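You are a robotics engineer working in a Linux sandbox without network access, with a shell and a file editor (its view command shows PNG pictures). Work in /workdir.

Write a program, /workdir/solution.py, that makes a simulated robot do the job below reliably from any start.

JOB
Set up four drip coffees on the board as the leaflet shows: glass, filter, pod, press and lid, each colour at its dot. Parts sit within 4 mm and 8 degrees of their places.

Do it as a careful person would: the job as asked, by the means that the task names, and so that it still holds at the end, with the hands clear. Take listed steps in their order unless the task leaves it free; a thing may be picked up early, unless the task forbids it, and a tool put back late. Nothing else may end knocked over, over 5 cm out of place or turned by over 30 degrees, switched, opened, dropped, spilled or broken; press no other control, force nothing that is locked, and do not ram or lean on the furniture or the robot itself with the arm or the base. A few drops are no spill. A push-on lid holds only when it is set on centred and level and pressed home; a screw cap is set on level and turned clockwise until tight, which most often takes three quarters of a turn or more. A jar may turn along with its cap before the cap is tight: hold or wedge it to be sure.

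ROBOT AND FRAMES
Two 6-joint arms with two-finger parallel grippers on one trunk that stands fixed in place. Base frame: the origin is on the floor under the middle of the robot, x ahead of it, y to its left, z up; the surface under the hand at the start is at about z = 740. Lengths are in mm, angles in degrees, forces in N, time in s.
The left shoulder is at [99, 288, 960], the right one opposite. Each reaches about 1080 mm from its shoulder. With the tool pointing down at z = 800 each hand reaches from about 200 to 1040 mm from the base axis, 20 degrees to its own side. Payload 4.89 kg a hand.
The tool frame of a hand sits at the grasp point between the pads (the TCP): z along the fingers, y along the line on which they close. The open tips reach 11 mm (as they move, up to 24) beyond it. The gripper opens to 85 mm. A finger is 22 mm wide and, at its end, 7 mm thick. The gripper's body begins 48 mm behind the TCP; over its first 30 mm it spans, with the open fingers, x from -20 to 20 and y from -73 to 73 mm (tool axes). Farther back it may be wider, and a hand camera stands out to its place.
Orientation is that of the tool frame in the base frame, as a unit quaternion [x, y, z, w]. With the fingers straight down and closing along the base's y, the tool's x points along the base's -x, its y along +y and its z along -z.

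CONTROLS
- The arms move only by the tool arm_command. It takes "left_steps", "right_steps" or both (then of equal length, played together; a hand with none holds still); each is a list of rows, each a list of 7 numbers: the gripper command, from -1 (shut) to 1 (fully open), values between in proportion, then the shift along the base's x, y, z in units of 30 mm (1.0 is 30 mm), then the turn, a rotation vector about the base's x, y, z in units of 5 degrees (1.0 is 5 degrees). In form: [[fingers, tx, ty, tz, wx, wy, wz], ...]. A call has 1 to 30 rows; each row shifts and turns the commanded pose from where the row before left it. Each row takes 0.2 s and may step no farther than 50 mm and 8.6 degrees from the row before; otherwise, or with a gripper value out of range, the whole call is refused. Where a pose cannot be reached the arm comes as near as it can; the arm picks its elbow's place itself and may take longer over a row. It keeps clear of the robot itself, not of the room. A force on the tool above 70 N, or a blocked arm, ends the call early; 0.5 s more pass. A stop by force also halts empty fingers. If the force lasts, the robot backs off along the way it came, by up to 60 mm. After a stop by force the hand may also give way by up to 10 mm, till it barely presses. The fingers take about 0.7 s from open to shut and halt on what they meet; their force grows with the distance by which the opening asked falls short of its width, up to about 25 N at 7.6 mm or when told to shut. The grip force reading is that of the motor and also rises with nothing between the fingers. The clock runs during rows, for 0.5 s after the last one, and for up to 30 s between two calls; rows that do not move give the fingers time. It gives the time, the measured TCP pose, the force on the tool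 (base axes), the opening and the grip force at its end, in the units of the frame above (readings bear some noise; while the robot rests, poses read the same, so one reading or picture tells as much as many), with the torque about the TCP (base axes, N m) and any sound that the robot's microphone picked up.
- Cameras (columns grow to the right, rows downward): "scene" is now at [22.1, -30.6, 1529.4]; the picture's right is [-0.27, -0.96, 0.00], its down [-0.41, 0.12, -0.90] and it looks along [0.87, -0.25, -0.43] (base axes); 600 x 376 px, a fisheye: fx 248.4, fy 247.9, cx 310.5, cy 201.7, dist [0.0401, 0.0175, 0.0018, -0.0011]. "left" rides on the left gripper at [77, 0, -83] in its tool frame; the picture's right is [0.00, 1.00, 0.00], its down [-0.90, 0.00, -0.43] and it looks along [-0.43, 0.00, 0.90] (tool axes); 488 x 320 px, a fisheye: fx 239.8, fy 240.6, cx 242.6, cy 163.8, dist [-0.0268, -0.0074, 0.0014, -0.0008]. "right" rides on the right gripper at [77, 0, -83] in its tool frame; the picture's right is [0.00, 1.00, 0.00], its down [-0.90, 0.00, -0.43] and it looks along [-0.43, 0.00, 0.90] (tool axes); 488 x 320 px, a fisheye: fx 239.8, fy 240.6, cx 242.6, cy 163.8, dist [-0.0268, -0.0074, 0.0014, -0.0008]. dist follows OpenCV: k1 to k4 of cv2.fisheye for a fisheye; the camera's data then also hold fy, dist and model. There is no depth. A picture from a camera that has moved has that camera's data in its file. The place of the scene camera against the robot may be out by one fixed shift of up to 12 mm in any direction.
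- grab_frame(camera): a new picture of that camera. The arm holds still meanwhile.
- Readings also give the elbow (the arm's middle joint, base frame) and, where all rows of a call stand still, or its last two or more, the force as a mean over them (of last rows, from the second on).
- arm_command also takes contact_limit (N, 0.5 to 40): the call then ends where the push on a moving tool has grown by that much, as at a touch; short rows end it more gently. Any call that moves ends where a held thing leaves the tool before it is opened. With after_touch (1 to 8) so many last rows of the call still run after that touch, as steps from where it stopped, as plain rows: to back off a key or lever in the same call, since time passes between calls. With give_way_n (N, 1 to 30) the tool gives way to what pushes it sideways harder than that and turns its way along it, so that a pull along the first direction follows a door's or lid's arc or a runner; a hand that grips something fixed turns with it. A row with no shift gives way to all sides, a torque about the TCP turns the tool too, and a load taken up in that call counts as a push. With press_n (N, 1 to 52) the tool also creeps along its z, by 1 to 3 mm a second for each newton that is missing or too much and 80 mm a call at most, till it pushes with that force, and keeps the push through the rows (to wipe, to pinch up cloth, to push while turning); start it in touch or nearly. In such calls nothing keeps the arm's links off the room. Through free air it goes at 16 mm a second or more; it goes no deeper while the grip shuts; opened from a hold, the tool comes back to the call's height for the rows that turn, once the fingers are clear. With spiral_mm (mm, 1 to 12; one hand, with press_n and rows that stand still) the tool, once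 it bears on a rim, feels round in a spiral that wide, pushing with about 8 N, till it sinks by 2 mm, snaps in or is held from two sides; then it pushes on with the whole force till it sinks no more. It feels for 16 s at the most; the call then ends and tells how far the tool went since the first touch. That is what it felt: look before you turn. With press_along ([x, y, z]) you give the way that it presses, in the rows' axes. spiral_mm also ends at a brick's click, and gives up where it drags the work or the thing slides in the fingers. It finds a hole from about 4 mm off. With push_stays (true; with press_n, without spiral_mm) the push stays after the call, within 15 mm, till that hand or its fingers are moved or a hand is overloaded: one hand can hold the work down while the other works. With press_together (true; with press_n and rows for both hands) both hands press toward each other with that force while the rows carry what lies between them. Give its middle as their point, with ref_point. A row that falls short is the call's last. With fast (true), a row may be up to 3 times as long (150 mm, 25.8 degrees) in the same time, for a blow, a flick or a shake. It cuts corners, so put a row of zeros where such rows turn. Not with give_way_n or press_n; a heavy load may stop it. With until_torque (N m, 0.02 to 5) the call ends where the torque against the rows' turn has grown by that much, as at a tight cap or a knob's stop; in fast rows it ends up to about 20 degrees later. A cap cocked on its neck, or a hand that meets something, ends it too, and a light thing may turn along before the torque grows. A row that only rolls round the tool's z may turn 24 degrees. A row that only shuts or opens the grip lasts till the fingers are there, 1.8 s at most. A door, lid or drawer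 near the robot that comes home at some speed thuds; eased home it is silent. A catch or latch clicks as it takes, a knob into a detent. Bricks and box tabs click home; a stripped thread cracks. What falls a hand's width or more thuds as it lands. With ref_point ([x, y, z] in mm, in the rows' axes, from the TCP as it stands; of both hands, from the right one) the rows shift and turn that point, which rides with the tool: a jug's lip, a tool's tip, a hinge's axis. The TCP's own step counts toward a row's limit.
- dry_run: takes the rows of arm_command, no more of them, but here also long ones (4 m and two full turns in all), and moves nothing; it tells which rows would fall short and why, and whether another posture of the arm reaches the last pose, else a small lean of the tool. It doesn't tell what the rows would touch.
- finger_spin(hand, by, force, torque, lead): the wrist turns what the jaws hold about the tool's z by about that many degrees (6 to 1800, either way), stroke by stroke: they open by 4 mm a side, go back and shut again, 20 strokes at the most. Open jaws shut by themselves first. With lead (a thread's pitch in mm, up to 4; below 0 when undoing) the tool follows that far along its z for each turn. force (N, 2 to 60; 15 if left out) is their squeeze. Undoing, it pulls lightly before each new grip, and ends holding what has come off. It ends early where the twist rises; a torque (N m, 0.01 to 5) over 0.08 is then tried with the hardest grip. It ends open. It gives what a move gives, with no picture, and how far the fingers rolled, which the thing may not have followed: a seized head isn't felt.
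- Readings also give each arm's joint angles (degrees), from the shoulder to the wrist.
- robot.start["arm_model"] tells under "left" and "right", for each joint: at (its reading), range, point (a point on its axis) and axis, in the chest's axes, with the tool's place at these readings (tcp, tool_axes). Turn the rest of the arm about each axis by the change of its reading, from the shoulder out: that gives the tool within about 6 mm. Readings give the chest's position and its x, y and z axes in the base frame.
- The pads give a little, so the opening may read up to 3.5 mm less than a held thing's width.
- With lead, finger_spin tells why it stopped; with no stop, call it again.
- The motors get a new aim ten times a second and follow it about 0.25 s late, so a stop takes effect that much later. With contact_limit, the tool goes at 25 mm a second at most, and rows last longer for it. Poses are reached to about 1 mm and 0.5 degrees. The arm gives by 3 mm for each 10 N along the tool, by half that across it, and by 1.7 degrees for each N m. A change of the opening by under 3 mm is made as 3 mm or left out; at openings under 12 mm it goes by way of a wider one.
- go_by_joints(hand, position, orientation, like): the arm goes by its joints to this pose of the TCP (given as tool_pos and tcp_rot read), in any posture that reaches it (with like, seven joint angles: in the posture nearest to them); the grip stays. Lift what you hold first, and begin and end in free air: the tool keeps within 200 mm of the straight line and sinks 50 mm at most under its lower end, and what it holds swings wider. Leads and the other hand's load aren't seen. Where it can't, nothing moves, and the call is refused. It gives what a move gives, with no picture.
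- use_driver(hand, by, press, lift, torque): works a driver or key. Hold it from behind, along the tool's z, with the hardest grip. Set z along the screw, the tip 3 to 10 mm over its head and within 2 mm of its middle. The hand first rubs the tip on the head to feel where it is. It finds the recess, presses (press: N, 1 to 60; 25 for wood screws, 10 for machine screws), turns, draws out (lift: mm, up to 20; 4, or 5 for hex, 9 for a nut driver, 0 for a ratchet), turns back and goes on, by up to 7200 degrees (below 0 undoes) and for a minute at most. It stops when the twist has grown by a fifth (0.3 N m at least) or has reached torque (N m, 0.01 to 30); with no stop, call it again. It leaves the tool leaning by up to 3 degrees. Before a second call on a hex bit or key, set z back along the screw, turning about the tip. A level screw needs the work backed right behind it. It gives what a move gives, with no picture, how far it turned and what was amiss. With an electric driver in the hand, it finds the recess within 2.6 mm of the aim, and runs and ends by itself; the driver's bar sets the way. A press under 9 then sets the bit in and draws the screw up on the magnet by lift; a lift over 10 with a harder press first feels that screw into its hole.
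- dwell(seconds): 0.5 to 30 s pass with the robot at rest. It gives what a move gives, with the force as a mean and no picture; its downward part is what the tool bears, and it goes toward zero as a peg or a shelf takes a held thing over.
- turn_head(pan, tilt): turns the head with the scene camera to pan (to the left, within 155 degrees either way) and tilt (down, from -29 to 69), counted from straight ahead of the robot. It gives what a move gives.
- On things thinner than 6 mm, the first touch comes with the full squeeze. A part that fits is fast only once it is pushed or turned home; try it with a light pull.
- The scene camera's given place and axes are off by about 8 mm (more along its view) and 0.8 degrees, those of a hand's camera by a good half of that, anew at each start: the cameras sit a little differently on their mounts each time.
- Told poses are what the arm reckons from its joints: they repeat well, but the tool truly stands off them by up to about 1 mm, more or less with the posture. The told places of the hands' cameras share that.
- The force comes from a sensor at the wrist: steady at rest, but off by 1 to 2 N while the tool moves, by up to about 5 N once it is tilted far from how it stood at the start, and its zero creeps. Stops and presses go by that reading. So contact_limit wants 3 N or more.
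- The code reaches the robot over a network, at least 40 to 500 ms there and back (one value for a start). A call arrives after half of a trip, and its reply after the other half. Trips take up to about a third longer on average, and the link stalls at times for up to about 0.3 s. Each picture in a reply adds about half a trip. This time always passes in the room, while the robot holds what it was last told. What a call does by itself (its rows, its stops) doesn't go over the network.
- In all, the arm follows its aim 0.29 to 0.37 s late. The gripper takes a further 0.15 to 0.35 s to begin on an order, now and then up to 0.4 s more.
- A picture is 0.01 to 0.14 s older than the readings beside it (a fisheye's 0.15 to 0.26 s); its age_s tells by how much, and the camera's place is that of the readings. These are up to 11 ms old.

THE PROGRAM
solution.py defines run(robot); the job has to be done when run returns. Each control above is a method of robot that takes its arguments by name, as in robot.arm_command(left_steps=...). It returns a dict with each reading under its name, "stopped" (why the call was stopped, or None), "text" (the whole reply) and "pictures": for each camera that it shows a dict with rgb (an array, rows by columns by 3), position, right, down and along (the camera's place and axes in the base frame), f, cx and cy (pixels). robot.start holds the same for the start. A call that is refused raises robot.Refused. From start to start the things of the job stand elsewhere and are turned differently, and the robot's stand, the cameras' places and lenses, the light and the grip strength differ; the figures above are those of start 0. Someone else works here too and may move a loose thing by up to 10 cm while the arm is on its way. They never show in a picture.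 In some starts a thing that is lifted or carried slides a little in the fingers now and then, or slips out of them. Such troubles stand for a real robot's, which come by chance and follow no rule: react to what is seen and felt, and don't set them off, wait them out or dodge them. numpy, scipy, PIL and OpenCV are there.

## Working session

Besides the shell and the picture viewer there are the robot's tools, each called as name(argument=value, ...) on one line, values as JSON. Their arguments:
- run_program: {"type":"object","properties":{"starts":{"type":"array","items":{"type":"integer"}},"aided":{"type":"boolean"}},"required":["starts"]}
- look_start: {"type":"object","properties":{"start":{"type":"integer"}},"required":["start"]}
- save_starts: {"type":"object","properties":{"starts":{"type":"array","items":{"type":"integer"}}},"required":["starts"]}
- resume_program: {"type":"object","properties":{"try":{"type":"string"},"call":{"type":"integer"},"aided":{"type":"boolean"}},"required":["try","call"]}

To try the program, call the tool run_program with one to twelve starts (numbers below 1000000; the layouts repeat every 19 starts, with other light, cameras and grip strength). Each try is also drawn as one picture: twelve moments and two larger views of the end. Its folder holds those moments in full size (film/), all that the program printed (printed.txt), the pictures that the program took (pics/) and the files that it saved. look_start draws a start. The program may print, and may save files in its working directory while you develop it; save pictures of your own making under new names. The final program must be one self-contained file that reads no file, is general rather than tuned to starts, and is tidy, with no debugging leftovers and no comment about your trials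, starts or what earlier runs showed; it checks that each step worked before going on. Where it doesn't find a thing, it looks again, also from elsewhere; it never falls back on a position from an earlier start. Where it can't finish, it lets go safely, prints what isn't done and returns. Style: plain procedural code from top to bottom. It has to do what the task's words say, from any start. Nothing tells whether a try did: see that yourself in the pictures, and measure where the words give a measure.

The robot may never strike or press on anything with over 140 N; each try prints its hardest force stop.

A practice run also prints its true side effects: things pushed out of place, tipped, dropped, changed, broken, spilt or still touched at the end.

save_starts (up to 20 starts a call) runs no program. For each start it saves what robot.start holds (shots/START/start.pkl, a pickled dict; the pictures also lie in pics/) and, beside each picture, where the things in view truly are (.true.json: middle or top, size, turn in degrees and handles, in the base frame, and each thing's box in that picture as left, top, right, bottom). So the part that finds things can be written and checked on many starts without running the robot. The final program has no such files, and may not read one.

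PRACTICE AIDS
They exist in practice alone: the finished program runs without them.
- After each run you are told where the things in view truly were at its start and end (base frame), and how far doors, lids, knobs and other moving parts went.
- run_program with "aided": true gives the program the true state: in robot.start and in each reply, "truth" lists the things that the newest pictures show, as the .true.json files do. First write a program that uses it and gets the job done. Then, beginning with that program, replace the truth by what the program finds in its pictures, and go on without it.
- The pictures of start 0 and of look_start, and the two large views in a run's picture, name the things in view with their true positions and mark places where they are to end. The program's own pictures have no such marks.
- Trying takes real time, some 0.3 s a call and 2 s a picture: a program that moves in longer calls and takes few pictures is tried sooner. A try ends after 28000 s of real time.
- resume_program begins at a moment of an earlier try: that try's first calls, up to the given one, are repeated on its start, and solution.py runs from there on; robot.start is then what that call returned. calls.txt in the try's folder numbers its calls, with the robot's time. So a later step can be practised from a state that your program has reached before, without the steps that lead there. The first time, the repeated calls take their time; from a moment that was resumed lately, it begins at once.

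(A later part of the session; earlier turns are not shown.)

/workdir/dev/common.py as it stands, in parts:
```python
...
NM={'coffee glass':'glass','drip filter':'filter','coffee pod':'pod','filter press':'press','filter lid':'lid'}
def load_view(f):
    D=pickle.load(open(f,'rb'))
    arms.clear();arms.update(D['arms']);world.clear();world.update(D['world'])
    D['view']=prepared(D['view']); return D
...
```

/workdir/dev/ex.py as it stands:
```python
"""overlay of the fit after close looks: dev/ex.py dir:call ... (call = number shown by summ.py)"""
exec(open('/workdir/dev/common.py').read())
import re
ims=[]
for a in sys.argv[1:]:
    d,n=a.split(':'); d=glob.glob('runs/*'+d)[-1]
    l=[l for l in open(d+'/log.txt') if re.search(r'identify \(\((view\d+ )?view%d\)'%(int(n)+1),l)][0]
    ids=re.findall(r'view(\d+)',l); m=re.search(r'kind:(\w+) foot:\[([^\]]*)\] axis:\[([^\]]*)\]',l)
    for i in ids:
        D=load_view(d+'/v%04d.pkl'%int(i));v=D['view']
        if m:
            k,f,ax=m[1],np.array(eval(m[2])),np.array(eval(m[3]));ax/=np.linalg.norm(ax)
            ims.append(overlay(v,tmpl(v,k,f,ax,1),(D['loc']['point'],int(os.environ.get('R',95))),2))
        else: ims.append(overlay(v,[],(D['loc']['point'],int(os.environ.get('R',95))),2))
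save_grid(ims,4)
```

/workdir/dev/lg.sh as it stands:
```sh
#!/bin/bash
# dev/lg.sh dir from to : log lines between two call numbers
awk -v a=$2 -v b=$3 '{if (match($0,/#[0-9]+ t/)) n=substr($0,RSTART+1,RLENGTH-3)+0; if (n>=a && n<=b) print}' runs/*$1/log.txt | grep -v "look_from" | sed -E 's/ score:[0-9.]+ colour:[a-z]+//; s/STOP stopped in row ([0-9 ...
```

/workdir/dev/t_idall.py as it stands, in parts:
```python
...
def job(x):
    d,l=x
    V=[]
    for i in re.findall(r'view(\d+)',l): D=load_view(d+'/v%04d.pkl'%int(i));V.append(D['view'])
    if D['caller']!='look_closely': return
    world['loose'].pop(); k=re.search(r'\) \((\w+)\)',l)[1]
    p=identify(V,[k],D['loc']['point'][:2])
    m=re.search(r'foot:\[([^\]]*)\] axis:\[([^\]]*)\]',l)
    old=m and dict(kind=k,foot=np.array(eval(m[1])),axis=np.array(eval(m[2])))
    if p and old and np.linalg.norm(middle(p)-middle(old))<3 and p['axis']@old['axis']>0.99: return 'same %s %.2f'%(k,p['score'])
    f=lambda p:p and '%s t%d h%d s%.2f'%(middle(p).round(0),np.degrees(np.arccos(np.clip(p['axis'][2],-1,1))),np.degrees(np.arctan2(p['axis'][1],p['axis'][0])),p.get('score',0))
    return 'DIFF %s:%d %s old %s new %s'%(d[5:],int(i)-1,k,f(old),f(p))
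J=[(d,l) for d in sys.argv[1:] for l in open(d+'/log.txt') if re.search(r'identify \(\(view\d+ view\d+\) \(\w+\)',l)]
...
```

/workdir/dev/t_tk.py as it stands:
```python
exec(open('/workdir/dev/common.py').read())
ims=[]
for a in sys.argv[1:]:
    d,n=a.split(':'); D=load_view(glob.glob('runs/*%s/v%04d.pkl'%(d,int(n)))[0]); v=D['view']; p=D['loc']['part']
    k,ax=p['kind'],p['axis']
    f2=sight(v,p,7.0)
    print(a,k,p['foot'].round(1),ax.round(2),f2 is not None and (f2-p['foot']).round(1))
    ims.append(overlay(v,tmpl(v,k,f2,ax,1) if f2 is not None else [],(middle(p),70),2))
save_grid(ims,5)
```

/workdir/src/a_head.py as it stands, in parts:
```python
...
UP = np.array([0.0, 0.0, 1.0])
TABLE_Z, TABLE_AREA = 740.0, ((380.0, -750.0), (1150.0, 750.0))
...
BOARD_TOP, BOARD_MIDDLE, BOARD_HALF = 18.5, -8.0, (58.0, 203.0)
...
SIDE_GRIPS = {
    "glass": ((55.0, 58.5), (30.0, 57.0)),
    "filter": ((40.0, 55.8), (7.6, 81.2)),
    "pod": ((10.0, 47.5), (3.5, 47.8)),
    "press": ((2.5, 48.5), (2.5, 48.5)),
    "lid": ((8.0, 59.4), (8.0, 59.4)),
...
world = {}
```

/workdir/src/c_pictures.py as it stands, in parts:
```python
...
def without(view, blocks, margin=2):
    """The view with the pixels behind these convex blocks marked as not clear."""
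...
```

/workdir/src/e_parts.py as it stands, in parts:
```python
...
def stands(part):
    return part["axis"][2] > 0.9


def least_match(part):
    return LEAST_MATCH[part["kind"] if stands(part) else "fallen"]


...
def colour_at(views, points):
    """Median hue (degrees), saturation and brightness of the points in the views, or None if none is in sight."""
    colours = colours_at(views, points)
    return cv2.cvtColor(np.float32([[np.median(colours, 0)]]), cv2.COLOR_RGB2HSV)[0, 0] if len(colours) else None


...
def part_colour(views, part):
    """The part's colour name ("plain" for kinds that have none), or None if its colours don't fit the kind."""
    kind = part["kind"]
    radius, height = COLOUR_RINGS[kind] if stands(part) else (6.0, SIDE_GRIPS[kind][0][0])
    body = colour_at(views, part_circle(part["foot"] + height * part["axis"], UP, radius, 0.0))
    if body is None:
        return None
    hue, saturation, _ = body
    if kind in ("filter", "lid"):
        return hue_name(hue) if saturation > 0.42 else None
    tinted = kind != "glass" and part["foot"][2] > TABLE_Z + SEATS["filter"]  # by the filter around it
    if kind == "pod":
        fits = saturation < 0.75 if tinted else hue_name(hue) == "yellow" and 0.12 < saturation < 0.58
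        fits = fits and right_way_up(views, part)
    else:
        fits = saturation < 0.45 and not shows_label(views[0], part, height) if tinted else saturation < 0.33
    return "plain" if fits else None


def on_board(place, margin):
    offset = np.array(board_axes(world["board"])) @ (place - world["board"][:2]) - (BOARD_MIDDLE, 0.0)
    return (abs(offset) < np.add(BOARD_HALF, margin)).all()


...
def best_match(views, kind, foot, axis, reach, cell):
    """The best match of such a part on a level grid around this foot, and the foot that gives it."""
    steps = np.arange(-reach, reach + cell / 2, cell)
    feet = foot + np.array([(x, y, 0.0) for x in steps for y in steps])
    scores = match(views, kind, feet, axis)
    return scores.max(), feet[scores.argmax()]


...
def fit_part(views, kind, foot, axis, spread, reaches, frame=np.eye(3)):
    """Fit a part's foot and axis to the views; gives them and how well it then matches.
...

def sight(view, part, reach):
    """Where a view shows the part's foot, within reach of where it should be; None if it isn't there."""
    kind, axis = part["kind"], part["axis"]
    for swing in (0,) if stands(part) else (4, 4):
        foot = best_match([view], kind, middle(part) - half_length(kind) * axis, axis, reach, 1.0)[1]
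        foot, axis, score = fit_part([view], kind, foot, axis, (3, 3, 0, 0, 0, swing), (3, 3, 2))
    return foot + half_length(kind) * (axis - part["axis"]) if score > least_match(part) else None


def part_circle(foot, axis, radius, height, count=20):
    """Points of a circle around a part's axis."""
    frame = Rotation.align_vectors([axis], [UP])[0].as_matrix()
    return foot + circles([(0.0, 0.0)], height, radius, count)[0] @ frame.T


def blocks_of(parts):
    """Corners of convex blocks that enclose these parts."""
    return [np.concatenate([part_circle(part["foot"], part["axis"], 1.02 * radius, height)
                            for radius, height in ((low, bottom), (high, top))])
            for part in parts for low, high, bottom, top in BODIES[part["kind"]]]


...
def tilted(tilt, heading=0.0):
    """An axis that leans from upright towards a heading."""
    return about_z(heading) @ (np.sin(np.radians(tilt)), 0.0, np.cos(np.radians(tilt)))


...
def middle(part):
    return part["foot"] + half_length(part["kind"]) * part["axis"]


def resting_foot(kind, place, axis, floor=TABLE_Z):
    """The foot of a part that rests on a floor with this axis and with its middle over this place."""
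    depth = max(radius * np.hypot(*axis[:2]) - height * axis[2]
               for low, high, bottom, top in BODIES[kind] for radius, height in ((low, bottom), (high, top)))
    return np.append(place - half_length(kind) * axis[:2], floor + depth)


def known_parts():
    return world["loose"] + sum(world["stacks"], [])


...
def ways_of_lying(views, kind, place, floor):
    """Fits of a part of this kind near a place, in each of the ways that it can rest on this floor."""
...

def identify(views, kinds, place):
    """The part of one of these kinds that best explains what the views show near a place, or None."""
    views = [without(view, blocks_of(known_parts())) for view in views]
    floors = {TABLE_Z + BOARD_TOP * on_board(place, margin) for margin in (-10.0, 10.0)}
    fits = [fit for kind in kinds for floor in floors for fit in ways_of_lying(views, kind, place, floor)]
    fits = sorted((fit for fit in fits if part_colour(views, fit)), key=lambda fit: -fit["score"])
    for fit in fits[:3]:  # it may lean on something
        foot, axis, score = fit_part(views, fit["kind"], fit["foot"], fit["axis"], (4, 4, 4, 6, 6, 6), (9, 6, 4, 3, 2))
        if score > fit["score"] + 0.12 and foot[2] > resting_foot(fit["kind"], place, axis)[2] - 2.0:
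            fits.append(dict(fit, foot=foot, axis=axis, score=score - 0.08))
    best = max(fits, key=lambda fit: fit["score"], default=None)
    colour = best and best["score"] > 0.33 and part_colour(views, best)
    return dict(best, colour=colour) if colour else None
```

run_program(starts=[149,150,151,152,153,154,155,156], aided=true)

```text
start 149: the program ran to its end; ended at 1288 s after 721 calls; force stops 0; side effects: none; picture: runs/014_start149/film.png
truly, at the start (base frame, mm): coffee glass middle [871.0, 228.0, 783.0], turned -76.0 degrees; drip filter middle [721.0, -235.0, 771.0], turned -88.0 degrees; coffee pod middle [540.0, 453.0, 749.0], turned 147.0 degrees; filter press middle [545.0, 105.0, 756.0], turned -90.0 degrees; filter lid middle [528.0, -363.0, 754.0], turned -102.0 degrees; coffee glass middle [846.0, -201.0, 783.0], turned 75.0 degrees; drip filter middle [806.0, 345.0, 771.0], turned -59.0 degrees; coffee pod middle [637.0, 402.0, 749.0], turned -58.0 degrees; filter press middle [581.0, 28.0, 756.0], turned 95.0 degrees; filter lid middle [570.0, -246.0, 754.0], turned -167.0 degrees; coffee glass middle [882.0, 489.0, 783.0], turned 140.0 degrees; drip filter middle [727.0, -348.0, 771.0], turned -102.0 degrees; coffee pod middle [606.0, 303.0, 749.0], turned -94.0 degrees; filter press middle [545.0, -64.0, 756.0], turned 151.0 degrees; filter lid middle [856.0, 110.0, 754.0], turned 101.0 degrees; coffee glass middle [881.0, -291.0, 783.0], turned -109.0 degrees
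truly, at the end (base frame, mm): coffee glass middle [703.0, 99.0, 801.0], turned -107.0 degrees; drip filter middle [703.0, 197.0, 867.0], turned 53.0 degrees; filter lid middle [703.0, 198.0, 906.0], turned -58.0 degrees; coffee glass middle [703.0, -96.0, 801.0], turned 83.0 degrees; drip filter middle [702.0, 99.0, 867.0], turned -96.0 degrees; filter lid middle [703.0, 99.0, 906.0], turned -136.0 degrees; coffee glass middle [703.0, 196.0, 801.0], turned 118.0 degrees; drip filter middle [704.0, 1.0, 867.0], turned -65.0 degrees; filter lid middle [703.0, 2.0, 906.0], turned 101.0 degrees; coffee glass middle [703.0, 1.0, 801.0], turned 21.0 degrees; drip filter middle [704.0, -97.0, 867.0], turned 9.0 degrees; filter lid middle [705.0, -97.0, 906.0], turned -54.0 degrees

start 150: the program ran to its end; ended at 2385 s after 1166 calls; force stops 0; side effects: none; picture: runs/014_start150/film.png
truly, at the start (base frame, mm): coffee glass middle [874.0, 126.0, 783.0], turned -87.0 degrees; drip filter middle [706.0, -389.0, 771.0], turned 104.0 degrees; coffee pod middle [599.0, 348.0, 749.0], turned -92.0 degrees; filter press middle [611.0, -55.0, 756.0], turned 61.0 degrees; filter lid middle [601.0, -518.0, 754.0], turned -76.0 degrees; coffee glass middle [819.0, -365.0, 783.0], turned -140.0 degrees; drip filter middle [733.0, 191.0, 771.0], turned -85.0 degrees; coffee pod middle [626.0, 257.0, 749.0], turned -173.0 degrees; filter press middle [595.0, -128.0, 756.0], turned -90.0 degrees; filter lid middle [606.0, -431.0, 754.0], turned -179.0 degrees; coffee glass middle [857.0, 251.0, 783.0], turned 37.0 degrees; drip filter middle [748.0, -518.0, 771.0], turned -72.0 degrees; coffee pod middle [641.0, 145.0, 749.0], turned -97.0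 degrees; filter press middle [584.0, -214.0, 756.0], turned 45.0 degrees; filter lid middle [920.0, -2.0, 754.0], turned 82.0 degrees; coffee glass middle [860.0, -465.0, 783.0], turned -4.0 degrees
truly, at the end (base frame, mm): coffee glass middle [753.0, -51.0, 801.0], turned -70.0 degrees; drip filter middle [753.0, 47.0, 867.0], turned 134.0 degrees; filter lid middle [753.0, 47.0, 906.0], turned -31.0 degrees; coffee glass middle [753.0, -247.0, 801.0], turned -133.0 degrees; drip filter middle [752.0, -51.0, 867.0], turned -114.0 degrees; filter lid middle [753.0, -52.0, 906.0], turned -149.0 degrees; coffee glass middle [752.0, 47.0, 801.0], turned 21.0 degrees; drip filter middle [753.0, -149.0, 867.0], turned -20.0 degrees; filter lid middle [754.0, -149.0, 906.0], turned -31.0 degrees; coffee glass middle [754.0, -149.0, 801.0], turned 124.0 degrees; drip filter middle [753.0, -247.0, 867.0], turned 110.0 degrees; filter lid middle [754.0, -247.0, 906.0], turned 43.0 degrees

start 151: the program ran to its end; ended at 1891 s after 1043 calls; force stops 0; side effects: none; picture: runs/014_start151/film.png
truly, at the start (base frame, mm): coffee glass middle [747.0, 330.0, 783.0], turned 57.0 degrees; drip filter middle [648.0, -305.0, 771.0], turned -79.0 degrees; coffee pod middle [496.0, 393.0, 749.0], turned 103.0 degrees; filter press middle [439.0, -7.0, 756.0], turned 158.0 degrees; filter lid middle [564.0, -517.0, 754.0], turned 131.0 degrees; coffee glass middle [829.0, -304.0, 783.0], turned -138.0 degrees; drip filter middle [617.0, 291.0, 771.0], turned -99.0 degrees; coffee pod middle [482.0, 307.0, 749.0], turned 116.0 degrees; filter press middle [526.0, 1.0, 756.0], turned 92.0 degrees; filter lid middle [517.0, -361.0, 754.0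], turned -101.0 degrees; coffee glass middle [868.0, 371.0, 783.0], turned -5.0 degrees; drip filter middle [698.0, -463.0, 771.0], turned -164.0 degrees; coffee pod middle [541.0, 175.0, 749.0], turned -76.0 degrees; filter press middle [510.0, -117.0, 756.0], turned 92.0 degrees; filter lid middle [798.0, 66.0, 754.0], turned 108.0 degrees; coffee glass middle [864.0, -429.0, 783.0], turned 171.0 degrees
truly, at the end (base frame, mm): coffee glass middle [652.0, 147.0, 801.0], turned -89.0 degrees; drip filter middle [652.0, 148.0, 867.0], turned -39.0 degrees; filter lid middle [653.0, 148.0, 906.0], turned -169.0 degrees; coffee glass middle [653.0, -50.0, 801.0], turned -101.0 degrees; drip filter middle [652.0, 50.0, 867.0], turned 101.0 degrees; filter lid middle [652.0, 49.0, 906.0], turned -63.0 degrees; coffee glass middle [652.0, 49.0, 801.0], turned -35.0 degrees; drip filter middle [652.0, -49.0, 867.0], turned -127.0 degrees; filter lid middle [651.0, -49.0, 906.0], turned 156.0 degrees; coffee glass middle [653.0, -147.0, 801.0], turned -166.0 degrees; drip filter middle [654.0, -148.0, 867.0], turned -124.0 degrees; filter lid middle [654.0, -147.0, 906.0], turned 48.0 degrees

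start 152: the program ran to its end; ended at 1423 s after 756 calls; force stops 0; side effects: none; picture: runs/014_start152/film.png
truly, at the start (base frame, mm): coffee glass middle [882.0, 275.0, 783.0], turned 144.0 degrees; drip filter middle [861.0, -234.0, 771.0], turned -81.0 degrees; coffee pod middle [843.0, 485.0, 749.0], turned -130.0 degrees; filter press middle [607.0, 85.0, 756.0], turned 148.0 degrees; filter lid middle [613.0, -355.0, 754.0], turned -68.0 degrees; coffee glass middle [870.0, -136.0, 783.0], turned -85.0 degrees; drip filter middle [721.0, 338.0, 771.0], turned -80.0 degrees; coffee pod middle [596.0, 392.0, 749.0], turned -109.0 degrees; filter press middle [604.0, 6.0, 756.0], turned -170.0 degrees; filter lid middle [709.0, -308.0, 754.0], turned 175.0 degrees; coffee glass middle [973.0, 445.0, 783.0], turned 47.0 degrees; drip filter middle [807.0, -346.0, 771.0], turned -96.0 degrees; coffee pod middle [578.0, 306.0, 749.0], turned 110.0 degrees; filter press middle [595.0, -61.0, 756.0], turned -90.0 degrees; filter lid middle [887.0, 72.0, 754.0], turned -180.0 degrees; coffee glass middle [971.0, -368.0, 783.0], turned -93.0 degrees
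truly, at the end (base frame, mm): coffee glass middle [753.0, 97.0, 801.0], turned 106.0 degrees; drip filter middle [754.0, 197.0, 867.0], turned 17.0 degrees; filter lid middle [754.0, 197.0, 906.0], turned -5.0 degrees; coffee glass middle [754.0, 2.0, 801.0], turned -65.0 degrees; drip filter middle [754.0, 98.0, 867.0], turned -118.0 degrees; filter lid middle [754.0, 98.0, 906.0], turned -155.0 degrees; coffee glass middle [753.0, 197.0, 801.0], turned 36.0 degrees; drip filter middle [754.0, 1.0, 867.0], turned -59.0 degrees; filter lid middle [755.0, 1.0, 906.0], turned 166.0 degrees; coffee glass middle [753.0, -97.0, 801.0], turned -78.0 degrees; drip filter middle [753.0, -97.0, 867.0], turned -133.0 degrees; filter lid middle [755.0, -96.0, 906.0], turned -127.0 degrees

start 153: the program ran to its end; ended at 1218 s after 675 calls; force stops 0; side effects: none; picture: runs/014_start153/film.png
truly, at the start (base frame, mm): coffee glass middle [930.0, 212.0, 783.0], turned 148.0 degrees; drip filter middle [781.0, -294.0, 771.0], turned -68.0 degrees; coffee pod middle [730.0, 398.0, 749.0], turned 115.0 degrees; filter press middle [659.0, 48.0, 756.0], turned -96.0 degrees; filter lid middle [711.0, -413.0, 754.0], turned -64.0 degrees; coffee glass middle [921.0, -230.0, 783.0], turned -61.0 degrees; drip filter middle [744.0, 284.0, 771.0], turned -91.0 degrees; coffee pod middle [635.0, 321.0, 749.0], turned 81.0 degrees; filter press middle [641.0, -35.0, 756.0], turned -91.0 degrees; filter lid middle [655.0, -289.0, 754.0], turned -106.0 degrees; coffee glass middle [914.0, 438.0, 783.0], turned 16.0 degrees; drip filter middle [900.0, -478.0, 771.0], turned -118.0 degrees; coffee pod middle [651.0, 225.0, 749.0], turned 63.0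 degrees; filter press middle [676.0, -114.0, 756.0], turned -66.0 degrees; filter lid middle [914.0, 83.0, 754.0], turned 133.0 degrees; coffee glass middle [979.0, -341.0, 783.0], turned -150.0 degrees
truly, at the end (base frame, mm): coffee glass middle [802.0, 48.0, 801.0], turned 140.0 degrees; drip filter middle [803.0, 146.0, 867.0], turned -38.0 degrees; filter lid middle [804.0, 146.0, 906.0], turned -19.0 degrees; coffee glass middle [802.0, -49.0, 801.0], turned -24.0 degrees; drip filter middle [803.0, 48.0, 867.0], turned -120.0 degrees; filter lid middle [804.0, 49.0, 906.0], turned -84.0 degrees; coffee glass middle [802.0, 146.0, 801.0], turned -21.0 degrees; drip filter middle [803.0, -49.0, 867.0], turned -97.0 degrees; filter lid middle [803.0, -49.0, 906.0], turned -174.0 degrees; coffee glass middle [803.0, -147.0, 801.0], turned -143.0 degrees; drip filter middle [803.0, -147.0, 867.0], turned -120.0 degrees; filter lid middle [803.0, -148.0, 906.0], turned 47.0 degrees

start 154: the program ran to its end; ended at 3489 s after 1664 calls; force stops 0; side effects: none; picture: runs/014_start154/film.png
truly, at the start (base frame, mm): coffee glass middle [877.0, 301.0, 783.0], turned 127.0 degrees; drip filter middle [818.0, -249.0, 771.0], turned 105.0 degrees; coffee pod middle [582.0, 496.0, 749.0], turned -173.0 degrees; filter press middle [560.0, 126.0, 756.0], turned 93.0 degrees; filter lid middle [706.0, -245.0, 754.0], turned 58.0 degrees; coffee glass middle [849.0, -132.0, 783.0], turned -91.0 degrees; drip filter middle [738.0, 331.0, 771.0], turned -81.0 degrees; coffee pod middle [594.0, 375.0, 749.0], turned -88.0 degrees; filter press middle [536.0, 46.0, 756.0], turned -67.0 degrees; filter lid middle [592.0, -253.0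, 754.0], turned -43.0 degrees; coffee glass middle [799.0, 438.0, 783.0], turned 123.0 degrees; drip filter middle [727.0, -407.0, 771.0], turned 16.0 degrees; coffee pod middle [585.0, 274.0, 749.0], turned -24.0 degrees; filter press middle [570.0, -79.0, 756.0], turned -119.0 degrees; filter lid middle [860.0, 126.0, 754.0], turned 69.0 degrees; coffee glass middle [925.0, -291.0, 783.0], turned 162.0 degrees
truly, at the end (base frame, mm): coffee glass middle [703.0, 98.0, 801.0], turned 99.0 degrees; drip filter middle [703.0, 198.0, 867.0], turned 144.0 degrees; filter lid middle [704.0, 198.0, 906.0], turned 93.0 degrees; coffee glass middle [703.0, 0.0, 801.0], turned -127.0 degrees; drip filter middle [703.0, 97.0, 867.0], turned -144.0 degrees; filter lid middle [704.0, 98.0, 906.0], turned -59.0 degrees; coffee glass middle [703.0, 197.0, 801.0], turned 149.0 degrees; drip filter middle [704.0, 2.0, 867.0], turned 168.0 degrees; filter press middle [705.0, 2.0, 880.0], turned -119.0 degrees; filter lid middle [752.0, 123.0, 768.0], turned -139.0 degrees; coffee glass middle [703.0, -97.0, 801.0], turned 176.0 degrees; drip filter middle [704.0, -97.0, 867.0], turned -135.0 degrees; filter lid middle [704.0, -96.0, 906.0], turned 62.0 degrees
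Not done at ring 2 from the right: lid

start 155: the program ran to its end; ended at 871 s after 726 calls; force stops 0; side effects: none; picture: runs/014_start155/film.png
truly, at the start (base frame, mm): coffee glass middle [796.0, 233.0, 783.0], turned 178.0 degrees; drip filter middle [686.0, -436.0, 771.0], turned -28.0 degrees; coffee pod middle [515.0, 296.0, 749.0], turned -18.0 degrees; filter press middle [562.0, -44.0, 756.0], turned 127.0 degrees; filter lid middle [533.0, -509.0, 754.0], turned 98.0 degrees; coffee glass middle [954.0, -372.0, 783.0], turned 17.0 degrees; drip filter middle [675.0, 191.0, 771.0], turned 170.0 degrees; coffee pod middle [586.0, 179.0, 749.0], turned -95.0 degrees; filter press middle [536.0, -133.0, 756.0], turned 6.0 degrees; filter lid middle [575.0, -394.0, 754.0], turned -75.0 degrees; coffee glass middle [912.0, 234.0, 783.0], turned -143.0 degrees; drip filter middle [699.0, -593.0, 771.0], turned -173.0 degrees; coffee pod middle [507.0, 145.0, 749.0], turned 169.0 degrees; filter press middle [533.0, -211.0, 756.0], turned 98.0 degrees; filter lid middle [833.0, -119.0, 754.0], turned -75.0 degrees; coffee glass middle [875.0, -532.0, 783.0], turned -40.0 degrees
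truly, at the end (base frame, mm): coffee glass middle [703.0, 46.0, 801.0], turned 148.0 degrees; drip filter middle [686.0, -436.0, 771.0], turned -28.0 degrees; coffee pod middle [515.0, 296.0, 749.0], turned -18.0 degrees; filter press middle [562.0, -44.0, 756.0], turned 127.0 degrees; filter lid middle [533.0, -509.0, 754.0], turned 98.0 degrees; coffee glass middle [1147.0, -620.0, 769.0], turned 154.0 degrees; drip filter middle [675.0, 191.0, 771.0], turned 170.0 degrees; coffee pod middle [586.0, 179.0, 749.0], turned -95.0 degrees; filter press middle [536.0, -133.0, 756.0], turned 6.0 degrees; filter lid middle [575.0, -394.0, 754.0], turned -75.0 degrees; coffee glass middle [703.0, -52.0, 801.0], turned -174.0 degrees; drip filter middle [699.0, -593.0, 771.0], turned -173.0 degrees; coffee pod middle [507.0, 145.0, 749.0], turned 169.0 degrees; filter press middle [533.0, -211.0, 756.0], turned 98.0 degrees; filter lid middle [833.0, -119.0, 754.0], turned -75.0 degrees; coffee glass middle [703.0, -246.0, 801.0], turned -26.0 degrees
Not done at ring 1 from the right: filter, pod, press, lid
Not done at ring 2 from the right: glass, filter, pod, press, lid
Not done at ring 3 from the right: filter, pod, press, lid
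Not done at ring 4 from the right: filter, pod, press, lid

start 156: the program ran to its end; ended at 3158 s after 1413 calls; force stops 0; side effects: phin filter1 on the floor; picture: runs/014_start156/film.png
truly, at the start (base frame, mm): coffee glass middle [895.0, 237.0, 783.0], turned -54.0 degrees; drip filter middle [586.0, -298.0, 771.0], turned 4.0 degrees; coffee pod middle [494.0, 463.0, 749.0], turned -129.0 degrees; filter press middle [480.0, 55.0, 756.0], turned -76.0 degrees; filter lid middle [545.0, -508.0, 754.0], turned 42.0 degrees; coffee glass middle [836.0, -194.0, 783.0], turned -99.0 degrees; drip filter middle [675.0, 286.0, 771.0], turned -163.0 degrees; coffee pod middle [537.0, 326.0, 749.0], turned -1.0 degrees; filter press middle [534.0, -27.0, 756.0], turned -70.0 degrees; filter lid middle [481.0, -312.0, 754.0], turned 76.0 degrees; coffee glass middle [829.0, 435.0, 783.0], turned 79.0 degrees; drip filter middle [654.0, -436.0, 771.0], turned -19.0 degrees; coffee pod middle [491.0, 251.0, 749.0], turned -101.0 degrees; filter press middle [513.0, -120.0, 756.0], turned -87.0 degrees; filter lid middle [829.0, 127.0, 754.0], turned 91.0 degrees; coffee glass middle [816.0, -367.0, 783.0], turned 13.0 degrees
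truly, at the end (base frame, mm): coffee glass middle [652.0, 50.0, 801.0], turned -69.0 degrees; drip filter middle [395.0, 21.0, 35.0], turned 157.0 degrees; coffee pod middle [494.0, 463.0, 749.0], turned -129.0 degrees; filter press middle [480.0, 55.0, 756.0], turned -76.0 degrees; filter lid middle [545.0, -508.0, 754.0], turned 42.0 degrees; coffee glass middle [652.0, -147.0, 801.0], turned -91.0 degrees; drip filter middle [653.0, 49.0, 867.0], turned 168.0 degrees; coffee pod middle [537.0, 326.0, 749.0], turned -1.0 degrees; filter press middle [534.0, -27.0, 756.0], turned -70.0 degrees; filter lid middle [481.0, -312.0, 754.0], turned 76.0 degrees; coffee glass middle [653.0, 147.0, 801.0], turned 51.0 degrees; drip filter middle [653.0, -49.0, 867.0], turned 27.0 degrees; coffee pod middle [491.0, 251.0, 749.0], turned -101.0 degrees; filter press middle [513.0, -120.0, 756.0], turned -87.0 degrees; filter lid middle [829.0, 127.0, 754.0], turned 91.0 degrees; coffee glass middle [653.0, -48.0, 801.0], turned -91.0 degrees
Not done at ring 1 from the right: pod, press, lid
Not done at ring 2 from the right: pod, press, lid
Not done at ring 3 from the right: pod, press, lid
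Not done at ring 4 from the right: filter, pod, press, lid
```

```bash
cd /workdir && python3 dev/summ.py runs/014_* | sed -E 's/, surv//g; s/ s0\.[0-9]+//g; s/fail put [a-z]+ #[0-9]+,? ?//g' | cut -c1-520
```

```text
014_start149 END clock 1288 cpu 209 stacks [5, 5, 5, 5] lowers 25 | 
  DROP glass #45, ex#73:filter 0@691,-278, ex#101:glass 88@756,-230, T(glass -35>-36 c113), ex#179:glass 88@806,-186, T(glass -42>42 c12), ex#200:glass 0@816,-229, 
  DROP glass #210, ex#238:lid 0@914,-58, ex#266:glass 88@843,-43, T(glass -42>42 c12), ex#289:glass 0@836,9, 
  DROP filter #319, ex#347:filter 0@630,-269, 
  DROP pod #478, ex#506:pod 0@577,270
014_start150 END clock 2385 cpu 553 stacks [5, 5, 5, 5] lowers 24 | 
  DROP glass #65, ex#93:lid 0@927,-65, ex#102:glass 88@871,43, ex#129:none!, T(glass -18>-18 c63), ex#189:glass 88@863,207, T(glass -42>42 c12), ex#212:glass 0@856,250, ex#396:glass 0@858,-464, 
  DROP glass #407, ex#455:glass 88@863,-461, T(glass 17>18 c95), ex#480:glass 88@930,101, T(glass -42>42 c14), ex#502:glass 0@898,71, 
  DROP filter #530, ex#558:pod 0@545,245, ex#566:filter 0@645,265, 
  DROP pod #651, ex#679:pod 0@661,33, fail take pod #684, ex#712:pod 20@670,31, 
  DROP pod #727, ex#755:pod 0@636,-14, 
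  DROP pod #828, ex#857:pod 0@660,-50, 
  DROP press #889, ex#917:press 0@574,-298, 
  DROP press #966, ex#994:press 0@619,-138, 
  DROP press #1006, ex#1034:press 0@620,-29
014_start151 END clock 1891 cpu 382 stacks [5, 5, 5, 5] lowers 24 | 
  DROP glass #98, ex#126:filter 0@573,479, ex#134:glass 88@653,337, T(glass 36>-48 c19), 
  SLIP set_down glass #146, ex#173:glass 88@601,365, T(glass 28>-54 c44), ex#198:glass 0@702,408, 
  DROP filter #227, ex#255:filter 0@542,244, 
  DROP filter #321, ex#349:filter 103@909,150, T(filter 18>18 c58), ex#375:filter 103@824,337, T(filter 42>-48 c16), fail take filter #388, ex#415:filter 103@823,337, T(filter 42>-48 c16), fail take filter #428, ex#455:filter 103@823,338, T(filter 42>-48 c16), fail take filter #468, ex#495:filter 103@822,337, T(filter 42>-48 c16), ex#520:filter 0@802,334, 
  DROP pod #549, ex#577:pod 0@536,91, fail take pod #586, ex#613:pod 0@536,92, fail take pod #622, ex#649:pod 0@537,91, fail take pod #658, ex#685:none!, ex#713:pod 0@534,89, 
  DROP pod #765, ex#793:pod 0@454,74, 
  DROP lid #954, ex#983:lid 0@806,71
014_start152 END clock 1423 cpu 219 stacks [5, 5, 5, 5] lowers 22 | 
  DROP filter #117, ex#146:filter 0@874,-186, 
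  DROP pod #288, ex#316:pod 0@892,438, 
  DROP press #347, ex#375:press 0@607,13, 
  DROP press #387, ex#416:press 0@651,141, 
  DROP lid #500, ex#528:lid 0@878,-71, 
  SLIP put lid #538, ex#566:lid 0@625,-334, 
  DROP lid #597, ex#626:lid 139@852,79, T(lid 0>0 c89), ex#689:lid 139@768,456, T(lid 42>-48 c18), ex#715:lid 0@768,467
014_start153 END clock 1218 cpu 168 stacks [5, 5, 5, 5] lowers 22 | 
  DROP filter #153, ex#182:filter 0@906,-282, 
  DROP pod #250, ex#278:pod 0@680,327, 
  DROP pod #310, ex#338:pod 0@681,141, 
  DROP press #408, ex#436:press 0@679,-153, 
  DROP press #465, ex#493:press 122@704,58, T(press 12>12 c61), ex#536:press 122@656,301, T(press -36>36 c13), ex#560:press 0@644,323
014_start154 END clock 3489 cpu 1778 stacks [5, 4, 5, 5] lowers 24 | 
  DROP glass #62, ex#90:glass 88@885,-90, 
  DROP glass #102, ex#125:glass 88@996,245, 
  DROP glass #136, ex#164:glass 88@909,451, ex#167:glass 88@1015,215, T(glass 18>18 c90), ex#191:glass 88@909,-192, T(glass 12>12 c57), ex#216:glass 88@869,373, noturn, T(glass -42>48 c20), ex#239:glass 0@898,-152, noturn, T(glass -42>42 c14), ex#278:glass 0@858,327, noturn, ex#321:glass 0@939,299, 
  DROP filter #395, ex#423:lid 0@586,-225, ex#431:filter 0@641,-280, 
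  DROP filter #460, ex#488:filter 0@929,116, 
  DROP pod #518, ex#546:pod 0@517,273, 
  DROP press #634, ex#662:press 0@531,-169, 
  DROP press #691, ex#719:press 0@587,72, 
  DROP lid #822, ex#850:lid 0@599,-267, 
  DROP lid #881, ex#990:lid 139@750,125, noturn, ex#1018:lid 139@745,121, noturn, ex#1386:lid 139@750,127, noturn, ex#1533:lid 139@750,123, noturn, ex#1661:lid 139@751,124
014_start155 END clock 871 cpu 105 stacks [1, 0, 1, 1] lowers 3 | fail take glass #42, ex#68:glass 0@876,-325, 
  DROP glass #115, ex#143:lid 0@939,-247, ex#146:glass 88@1166,-582, noturn, noturn, noturn, noturn, noturn, noturn, noturn, noturn, noturn, noturn, noturn, noturn, noturn, noturn, noturn, noturn, noturn, noturn, noturn, noturn, noturn, noturn, noturn, noturn, noturn, noturn, noturn, noturn
014_start156 END clock 3158 cpu 2329 stacks [2, 2, 2, 1] lowers 9 | 
  DROP glass #62, ex#90:glass 88@807,392, 
  DROP glass #102, ex#130:glass 88@784,-284, T(glass -29>54 c22), ex#172:glass 0@837,389, T(glass -36>48 c14), ex#210:glass 0@698,-311, 
  DROP filter #238, ex#266:filter 0@649,384, 
  DROP filter #295
```

```bash
cd /workdir; W=170 dev/lg.sh 014_start151 578 586; W=170 dev/lg.sh 014_start151 376 388; python3 dev/t_tk.py 014_start151:{379,382,384,386} 2>&1 | tail -4
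```

```text
   #579 t1090 r n1 at[521.4,116.9,862.1] o68.0 F[0.6,0.7,-0.8] 
   #580 t1094 r n13 at[533.4,90.1,861.8] o68.0 F[0.6,0.9,0.1] 
   #581 t1095 r n4 at[533.5,90.3,846.5] o68.0 F[0.8,0.5,0.8] G 
 look view582 take pod[533, 89, 759]tilt30
 sight (view582 {kind:pod foot:[536.4,91.8,740.0] axis:[0.0,0.0,1.0]} 7.00) -> [542.3,89.9,740.0]
   #583 t1096 r n1 at[538.8,88.6,840.9] o68.0 F[0.6,0.7,0.8] 
   #584 t1100 r n15 at[539.1,88.4,770.8] o68.0 F[0.4,0.8,0.6] G 
 look view585 take pod[533, 89, 759]tilt30
 sight (view585 {kind:pod foot:[542.3,89.9,740.0] axis:[0.0,0.0,1.0]} 6.00) -> None
   #586 t1102 r n4 at[539.6,88.0,831.3] o68.0 F[0.1,0.5,0.0] 
take  -> None
> survey ()
    #377 t698 l n1 at[776.6,343.1,861.9] o75.9 F[0.1,-0.6,-0.1] 
    #378 t704 l n24 at[778.1,335.6,862.2] o75.9 F[1.1,0.0,-0.5] 
    #379 t705 l n2 at[778.3,335.9,852.3] o75.9 F[0.5,0.0,-0.1] G 
  look view380 take filter[793, 337, 774]tilt104
  sight (view380 {kind:filter foot:[824.0,337.8,781.4] axis:[-0.974,-0.040,-0.225]} 7.00) -> [825.6,338.0,781.4]
    #381 t706 l n1 at[780.8,335.8,847.4] o75.9 F[1.1,-0.1,-0.3] 
    #382 t710 l n15 at[780.8,335.7,776.7] o75.9 F[1.3,0.2,-0.6] G 
  look view383 take filter[793, 337, 774]tilt104
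  sight (view383 {kind:filter foot:[825.6,338.0,781.4] axis:[-0.974,-0.040,-0.225]} 6.00) -> [821.0,338.3,781.4]
    #384 t711 l n1 at[775.9,336.0,776.5] o75.9 F[1.6,-0.1,-0.2] G 
  look view385 take filter[793, 337, 774]tilt104
  sight (view385 {kind:filter foot:[821.0,338.3,781.4] axis:[-0.974,-0.040,-0.225]} 6.00) -> [817.5,337.3,781.4]
    #386 t712 l n1 at[772.3,335.5,777.1] o75.9 F[1.4,-0.1,-0.6] G 
  look view387 take filter[793, 337, 774]tilt104
  sight (view387 {kind:filter foot:[817.5,337.3,781.4] axis:[-0.974,-0.040,-0.225]} 6.00) -> [821.4,337.2,781.4]
    #388 t714 l n4 at[772.3,335.7,836.7] o75.9 F[0.7,0.0,-0.6] 
 take  -> None
turn_over  -> False
> survey ()
  File "/workdir/dev/t_tk.py", line 4, in <module>
    d,n=a.split(':'); D=load_view(glob.glob('runs/*%s/v%04d.pkl'%(d,int(n)))[0]); v=D['view']; p=D['loc']['part']
                                  ~~~~~~~~~~~~~~~~~~~~~~~~~~~~~~~~~~~~~~~~~~^^^
IndexError: list index out of range
```

```bash
cd /workdir && python3 dev/t_tk.py 014_start151:{380,383,385,387,582,585} && cp view/a.png view/b.png && R=70 python3 dev/ex.py 014_start151:577 014_start151:713 014_start154:990 014_start150:679 && python3 - <<'E'
import cv2,numpy as np
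a,b=cv2.imread('/workdir/view/b.png'),cv2.imread('/workdir/view/a.png')
w=max(a.shape[1],b.shape[1]); cv2.imwrite('/workdir/view/a.png',np.vstack([np.pad(x,((0,0),(0,w-x.shape[1]),(0,0))) for x in (a,b)]))
E
```

```text
014_start151:380 filter [824.  337.8 781.4] [-0.97 -0.04 -0.22] [1.6 0.2 0. ]
014_start151:383 filter [825.6 338.  781.4] [-0.97 -0.04 -0.22] [-4.6  0.3  0. ]
014_start151:385 filter [821.  338.3 781.4] [-0.97 -0.04 -0.22] [-3.5 -1.1  0. ]
014_start151:387 filter [817.5 337.3 781.4] [-0.97 -0.04 -0.22] [ 3.9 -0.1  0. ]
014_start151:582 pod [536.4  91.8 740. ] [0. 0. 1.] [ 5.9 -1.9  0. ]
014_start151:585 pod [542.3  89.9 740. ] [0. 0. 1.] False
```

View /workdir/view/a.png

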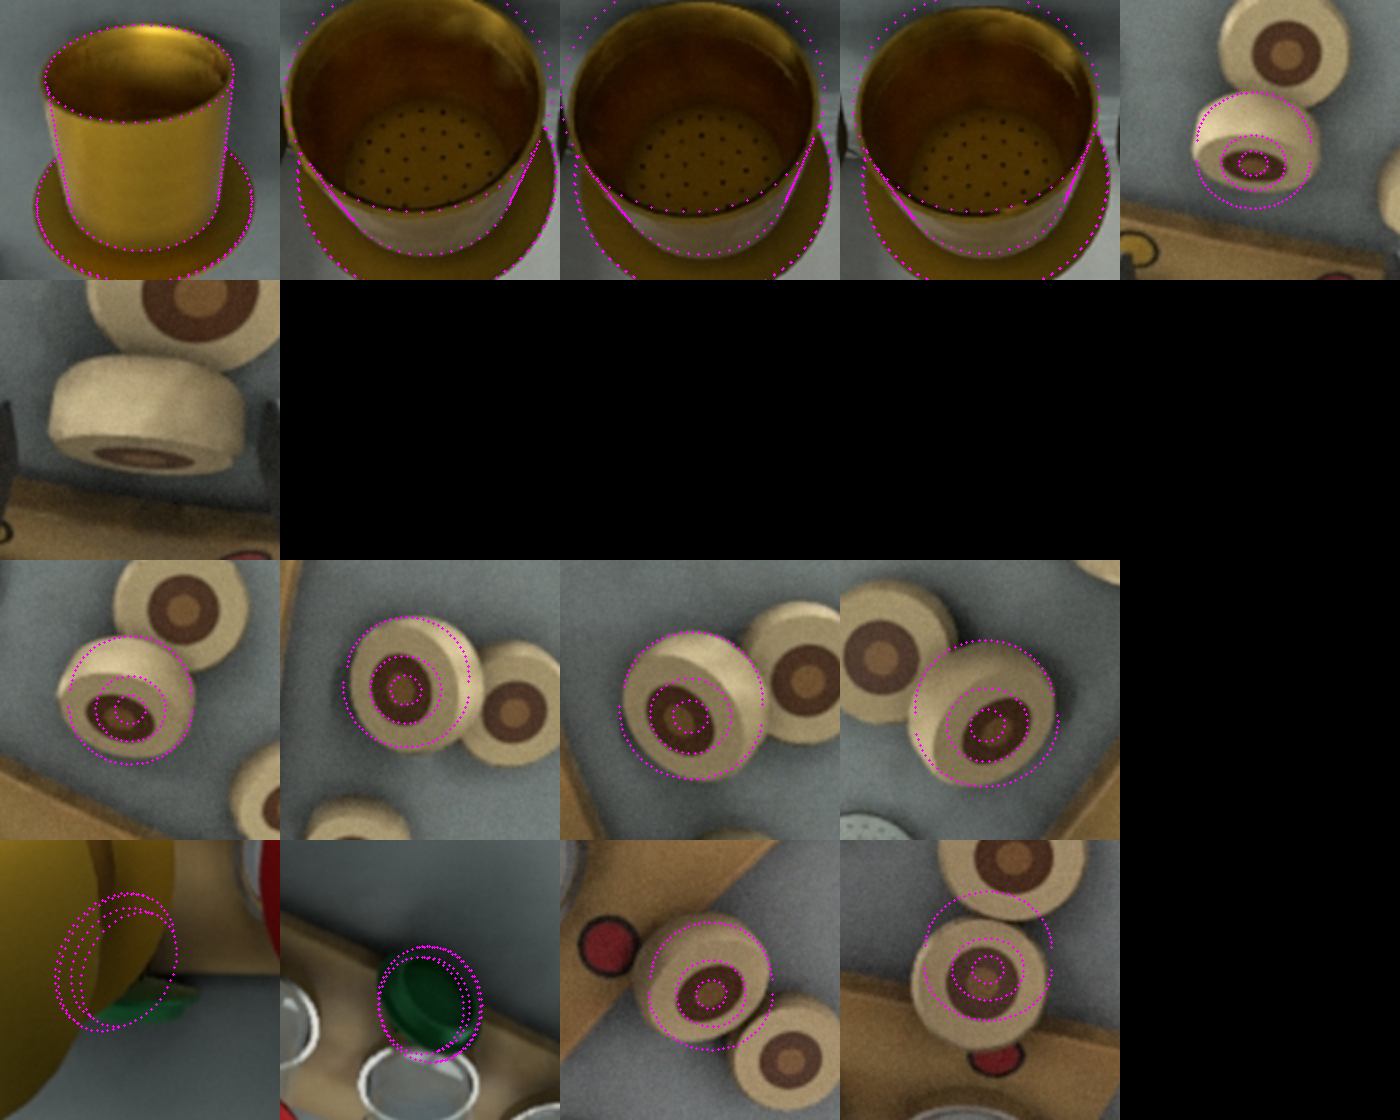

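```bash
cd /workdir && python3 - <<'E'
s=open('src/e_parts.py').read()
a=s.index('def sight('); b=s.index('def part_circle')
s=s[:a]+'''def sight(view, part, reach):
    """Where a view shows the part's foot, within reach of where it should be; None if it isn't there."""
    kind, axis = part["kind"], part["axis"]
    score, foot = best_match([view], kind, part["foot"], axis, reach, 1.0)
    if stands(part):
        foot, _, score = fit_part([view], kind, foot, axis, (3, 3, 0, 0, 0, 0), (3, 3, 2))
    else:  # one view can confirm a fallen part's place, but not better it
        foot = part["foot"]
    return foot if score > least_match(part) else None


'''+s[b:]
a=s.index('def identify(')
s=s[:a]+'''def ways_of_leaning(views, part):
    """Fits near this one of a part that may lean on something; they have to match clearly better to count."""
    kind, place = part["kind"], middle(part)[:2]
    starts = [(part["foot"], part["axis"])]
    for heading in range(0, 360, 60):
        axis = Rotation.from_rotvec(24.0 * tilted(90.0, heading), degrees=True).apply(part["axis"])
        starts.append((best_match(views, kind, resting_foot(kind, place, axis), axis, 16.0, 2.0)[1], axis))
    for foot, axis in starts:
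        foot, axis, score = fit_part(views, kind, foot, axis, (4, 4, 4, 6, 6, 6), (9, 6, 4, 3, 2))
        if foot[2] > resting_foot(kind, place, axis)[2] - 2.0:
            yield dict(kind=kind, foot=foot, axis=axis, score=score - 0.12)


def identify(views, kinds, place):
    """The part of one of these kinds that best explains what the views show near a place, or None."""
    views = [without(view, blocks_of(known_parts())) for view in views]
    floors = {TABLE_Z + BOARD_TOP * on_board(place, margin) for margin in (-10.0, 10.0)}
    fits = [fit for kind in kinds for floor in floors for fit in ways_of_lying(views, kind, place, floor)]
    fits = sorted((fit for fit in fits if part_colour(views, fit)), key=lambda fit: -fit["score"])
    fits += [fit for rough in fits[:2] for fit in ways_of_leaning(views, rough) if part_colour(views, fit)]
    best = max(fits, key=lambda fit: fit["score"], default=None)
    return dict(best, colour=part_colour(views, best)) if best and best["score"] > 0.33 else None
'''
open('src/e_parts.py','w').write(s)
s=open('dev/t_idall.py').read()
s=s.replace("return 'DIFF %s:%d %s old %s new %s'%(d[5:],int(i)-1,k,f(old),f(p))","T=[(t['centre'],t['tilt']) for t in D['truth'] if NM[t['name']]==k and np.linalg.norm(np.array(t['centre'][:2])-D['loc']['point'][:2])<40]\n    return 'DIFF %s:%d %s old %s new %s truth %s'%(d[5:],int(i)-1,k,f(old),f(p),T)")
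open('dev/t_idall.py','w').write(s)
E
time python3 dev/t_idall.py runs/014_* runs/013_*
```

```text
94
DIFF 014_start150:129 glass old None new None truth []
DIFF 014_start150:679 pod old [662.  33. 750.] t0 h0 s0.00 new [668.  31. 758.] t28 h171 s0.70 truth [([669.0, 32.0, 759.0], 31)]
DIFF 014_start151:613 pod old [537.  92. 750.] t0 h0 s0.00 new [534.  89. 759.] t30 h5 s0.70 truth [([533.0, 89.0, 759.0], 30)]
DIFF 014_start151:685 pod old None new [533.  89. 762.] t24 h26 s0.65 truth [([533.0, 89.0, 759.0], 30)]
DIFF 014_start151:713 pod old [535.  89. 756.] t0 h-6 s0.00 new [534.  89. 759.] t30 h4 s0.68 truth [([533.0, 89.0, 759.0], 30)]
glass [0.52, 0.52, 0.53, 0.55, 0.56, 0.59, 0.62, 0.62]
filter [0.72, 0.73, 0.74, 0.74, 0.78, 0.88, 0.91, 0.93]
pod [0.62, 0.65, 0.78, 0.94, 0.94, 0.95, 0.95, 0.95]
press [0.49, 0.56, 0.58, 0.61, 0.61, 0.61, 0.65, 0.66]
lid [0.56, 0.59, 0.62, 0.63, 0.68, 0.81, 0.84, 0.89]
real	2m3.466s
user	3m42.036s
sys	0m4.442s
```

```bash
cd /workdir && cat > /tmp/t.py <<'E'
exec(open('/workdir/dev/common.py').read())
import re
for d,n in (('014_start151',577),('014_start151',649)):
    d='runs/'+d
    l=[l for l in open(d+'/log.txt') if re.search(r'identify \(\((view\d+ )?view%d\)'%(n+1),l)][0]
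    V=[]
    for i in re.findall(r'view(\d+)',l): D=load_view(d+'/v%04d.pkl'%int(i));V.append(D['view'])
    world['loose'].pop(); V=[without(v,blocks_of(known_parts())) for v in V]
    f=lambda p:'%s t%d h%d s%.2f %s'%(middle(p).round(0),np.degrees(np.arccos(np.clip(p['axis'][2],-1,1))),np.degrees(np.arctan2(p['axis'][1],p['axis'][0])),p.get('score',0),part_colour(V,p))
    F=sorted(ways_of_lying(V,'pod',D['loc']['point'][:2],TABLE_Z),key=lambda p:-p['score'])
    for p in F[:3]: print(f(p))
    for p in ways_of_leaning(V,[p for p in F if part_colour(V,p)][0]): print('   ',f(p))
E
python3 /tmp/t.py
```

```text
[534.  88. 750.] t179 h0 s0.80 None
[536.  92. 750.] t0 h0 s0.65 plain
[524.  89. 764.] t90 h-119 s0.43 None
    [534.  89. 759.] t22 h-74 s0.51 plain
    [534.  89. 759.] t30 h0 s0.69 None
    [534.  89. 759.] t29 h6 s0.70 None
    [534.  89. 758.] t16 h73 s0.53 plain
    [534.  89. 759.] t8 h131 s0.48 plain
    [537.  91. 753.] t11 h-117 s0.52 plain
[534.  88. 750.] t180 h0 s0.78 None
[537.  91. 750.] t0 h0 s0.62 plain
[524.  91. 764.] t90 h-120 s0.41 None
    [534.  88. 760.] t24 h-75 s0.51 plain
    [534.  89. 759.] t30 h0 s0.68 None
    [534.  89. 759.] t30 h6 s0.70 None
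    [533.  88. 760.] t17 h84 s0.48 plain
    [535.  89. 758.] t9 h115 s0.50 plain
```

```bash
cd /workdir && python3 - <<'E'
s=open('src/e_parts.py').read()
a='''else (6.0, SIDE_GRIPS[kind][0][0])
    body = colour_at(views, part_circle(part["foot"] + height * part["axis"], UP, radius, 0.0))
'''
b='''else (17.0, SIDE_GRIPS[kind][0][0])
    body = colour_at(views, part_circle(part["foot"], part["axis"], radius, height))
'''
assert a in s
open('src/e_parts.py','w').write(s.replace(a,b))
E
time python3 dev/t_idall.py runs/014_* runs/013_* runs/012_* | grep -v "pod old.*t90.* new .*t90"
```

```text
253
DIFF 014_start150:129 glass old None new None truth []
DIFF 014_start150:679 pod old [662.  33. 750.] t0 h0 s0.00 new [668.  31. 758.] t28 h171 s0.70 truth [([669.0, 32.0, 759.0], 31)]
DIFF 014_start151:577 pod old [536.  92. 750.] t0 h0 s0.00 new [534.  89. 759.] t29 h6 s0.70 truth [([533.0, 89.0, 759.0], 30)]
DIFF 014_start151:613 pod old [537.  92. 750.] t0 h0 s0.00 new [534.  89. 759.] t30 h5 s0.70 truth [([533.0, 89.0, 759.0], 30)]
DIFF 014_start151:649 pod old [537.  91. 750.] t0 h0 s0.00 new [534.  89. 759.] t30 h6 s0.70 truth [([533.0, 89.0, 759.0], 30)]
DIFF 014_start151:685 pod old None new [533.  89. 762.] t24 h26 s0.65 truth [([533.0, 89.0, 759.0], 30)]
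DIFF 014_start151:713 pod old [535.  89. 756.] t0 h-6 s0.00 new [534.  89. 759.] t30 h4 s0.68 truth [([533.0, 89.0, 759.0], 30)]
DIFF 012_start130:222 pod old [618. 333. 750.] t180 h0 s0.00 new [613. 328. 764.] t90 h48 s0.63 truth [([613.0, 328.0, 764.0], 90)]
DIFF 012_start133:202 filter old None new [ 770. -315.  774.] t103 h-170 s0.74 truth [([770.0, -315.0, 775.0], 103)]
DIFF 012_start133:384 filter old None new [ 809. -335.  781.] t163 h21 s0.44 truth []
DIFF 012_start133:392 filter old None new [ 805. -339.  771.] t176 h-23 s0.72 truth []
DIFF 012_start133:882 lid old [ 606. -342.  756.] t138 h20 s0.00 new [ 593. -353.  754.] t0 h0 s0.97 truth [([593.0, -353.0, 754.0], 0)]
DIFF 012_start134:757 press old [ 882. -379.  765.] t7 h-32 s0.00 new [ 875. -376.  757.] t0 h0 s0.86 truth []
DIFF 012_start136:258 filter old None new None truth []
DIFF 012_start136:976 lid old [ 819. -173.  756.] t138 h-17 s0.00 new [ 819. -175.  756.] t138 h-31 s0.85 truth [([819.0, -175.0, 755.0], 140)]
DIFF 012_start136:1008 lid old [ 819. -173.  756.] t138 h-18 s0.00 new [ 818. -175.  756.] t138 h-34 s0.85 truth [([819.0, -175.0, 755.0], 140)]
glass [0.52, 0.52, 0.53, 0.55, 0.56, 0.59, 0.62, 0.62]
filter [0.7, 0.72, 0.73, 0.74, 0.74, 0.74, 0.78, 0.78]
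pod [0.7, 0.7, 0.71, 0.71, 0.71, 0.72, 0.73, 0.75]
press [0.46, 0.49, 0.52, 0.52, 0.55, 0.56, 0.57, 0.57]
lid [0.56, 0.59, 0.62, 0.63, 0.68, 0.81, 0.81, 0.82]
real	5m2.111s
user	9m16.094s
sys	0m10.314s
```

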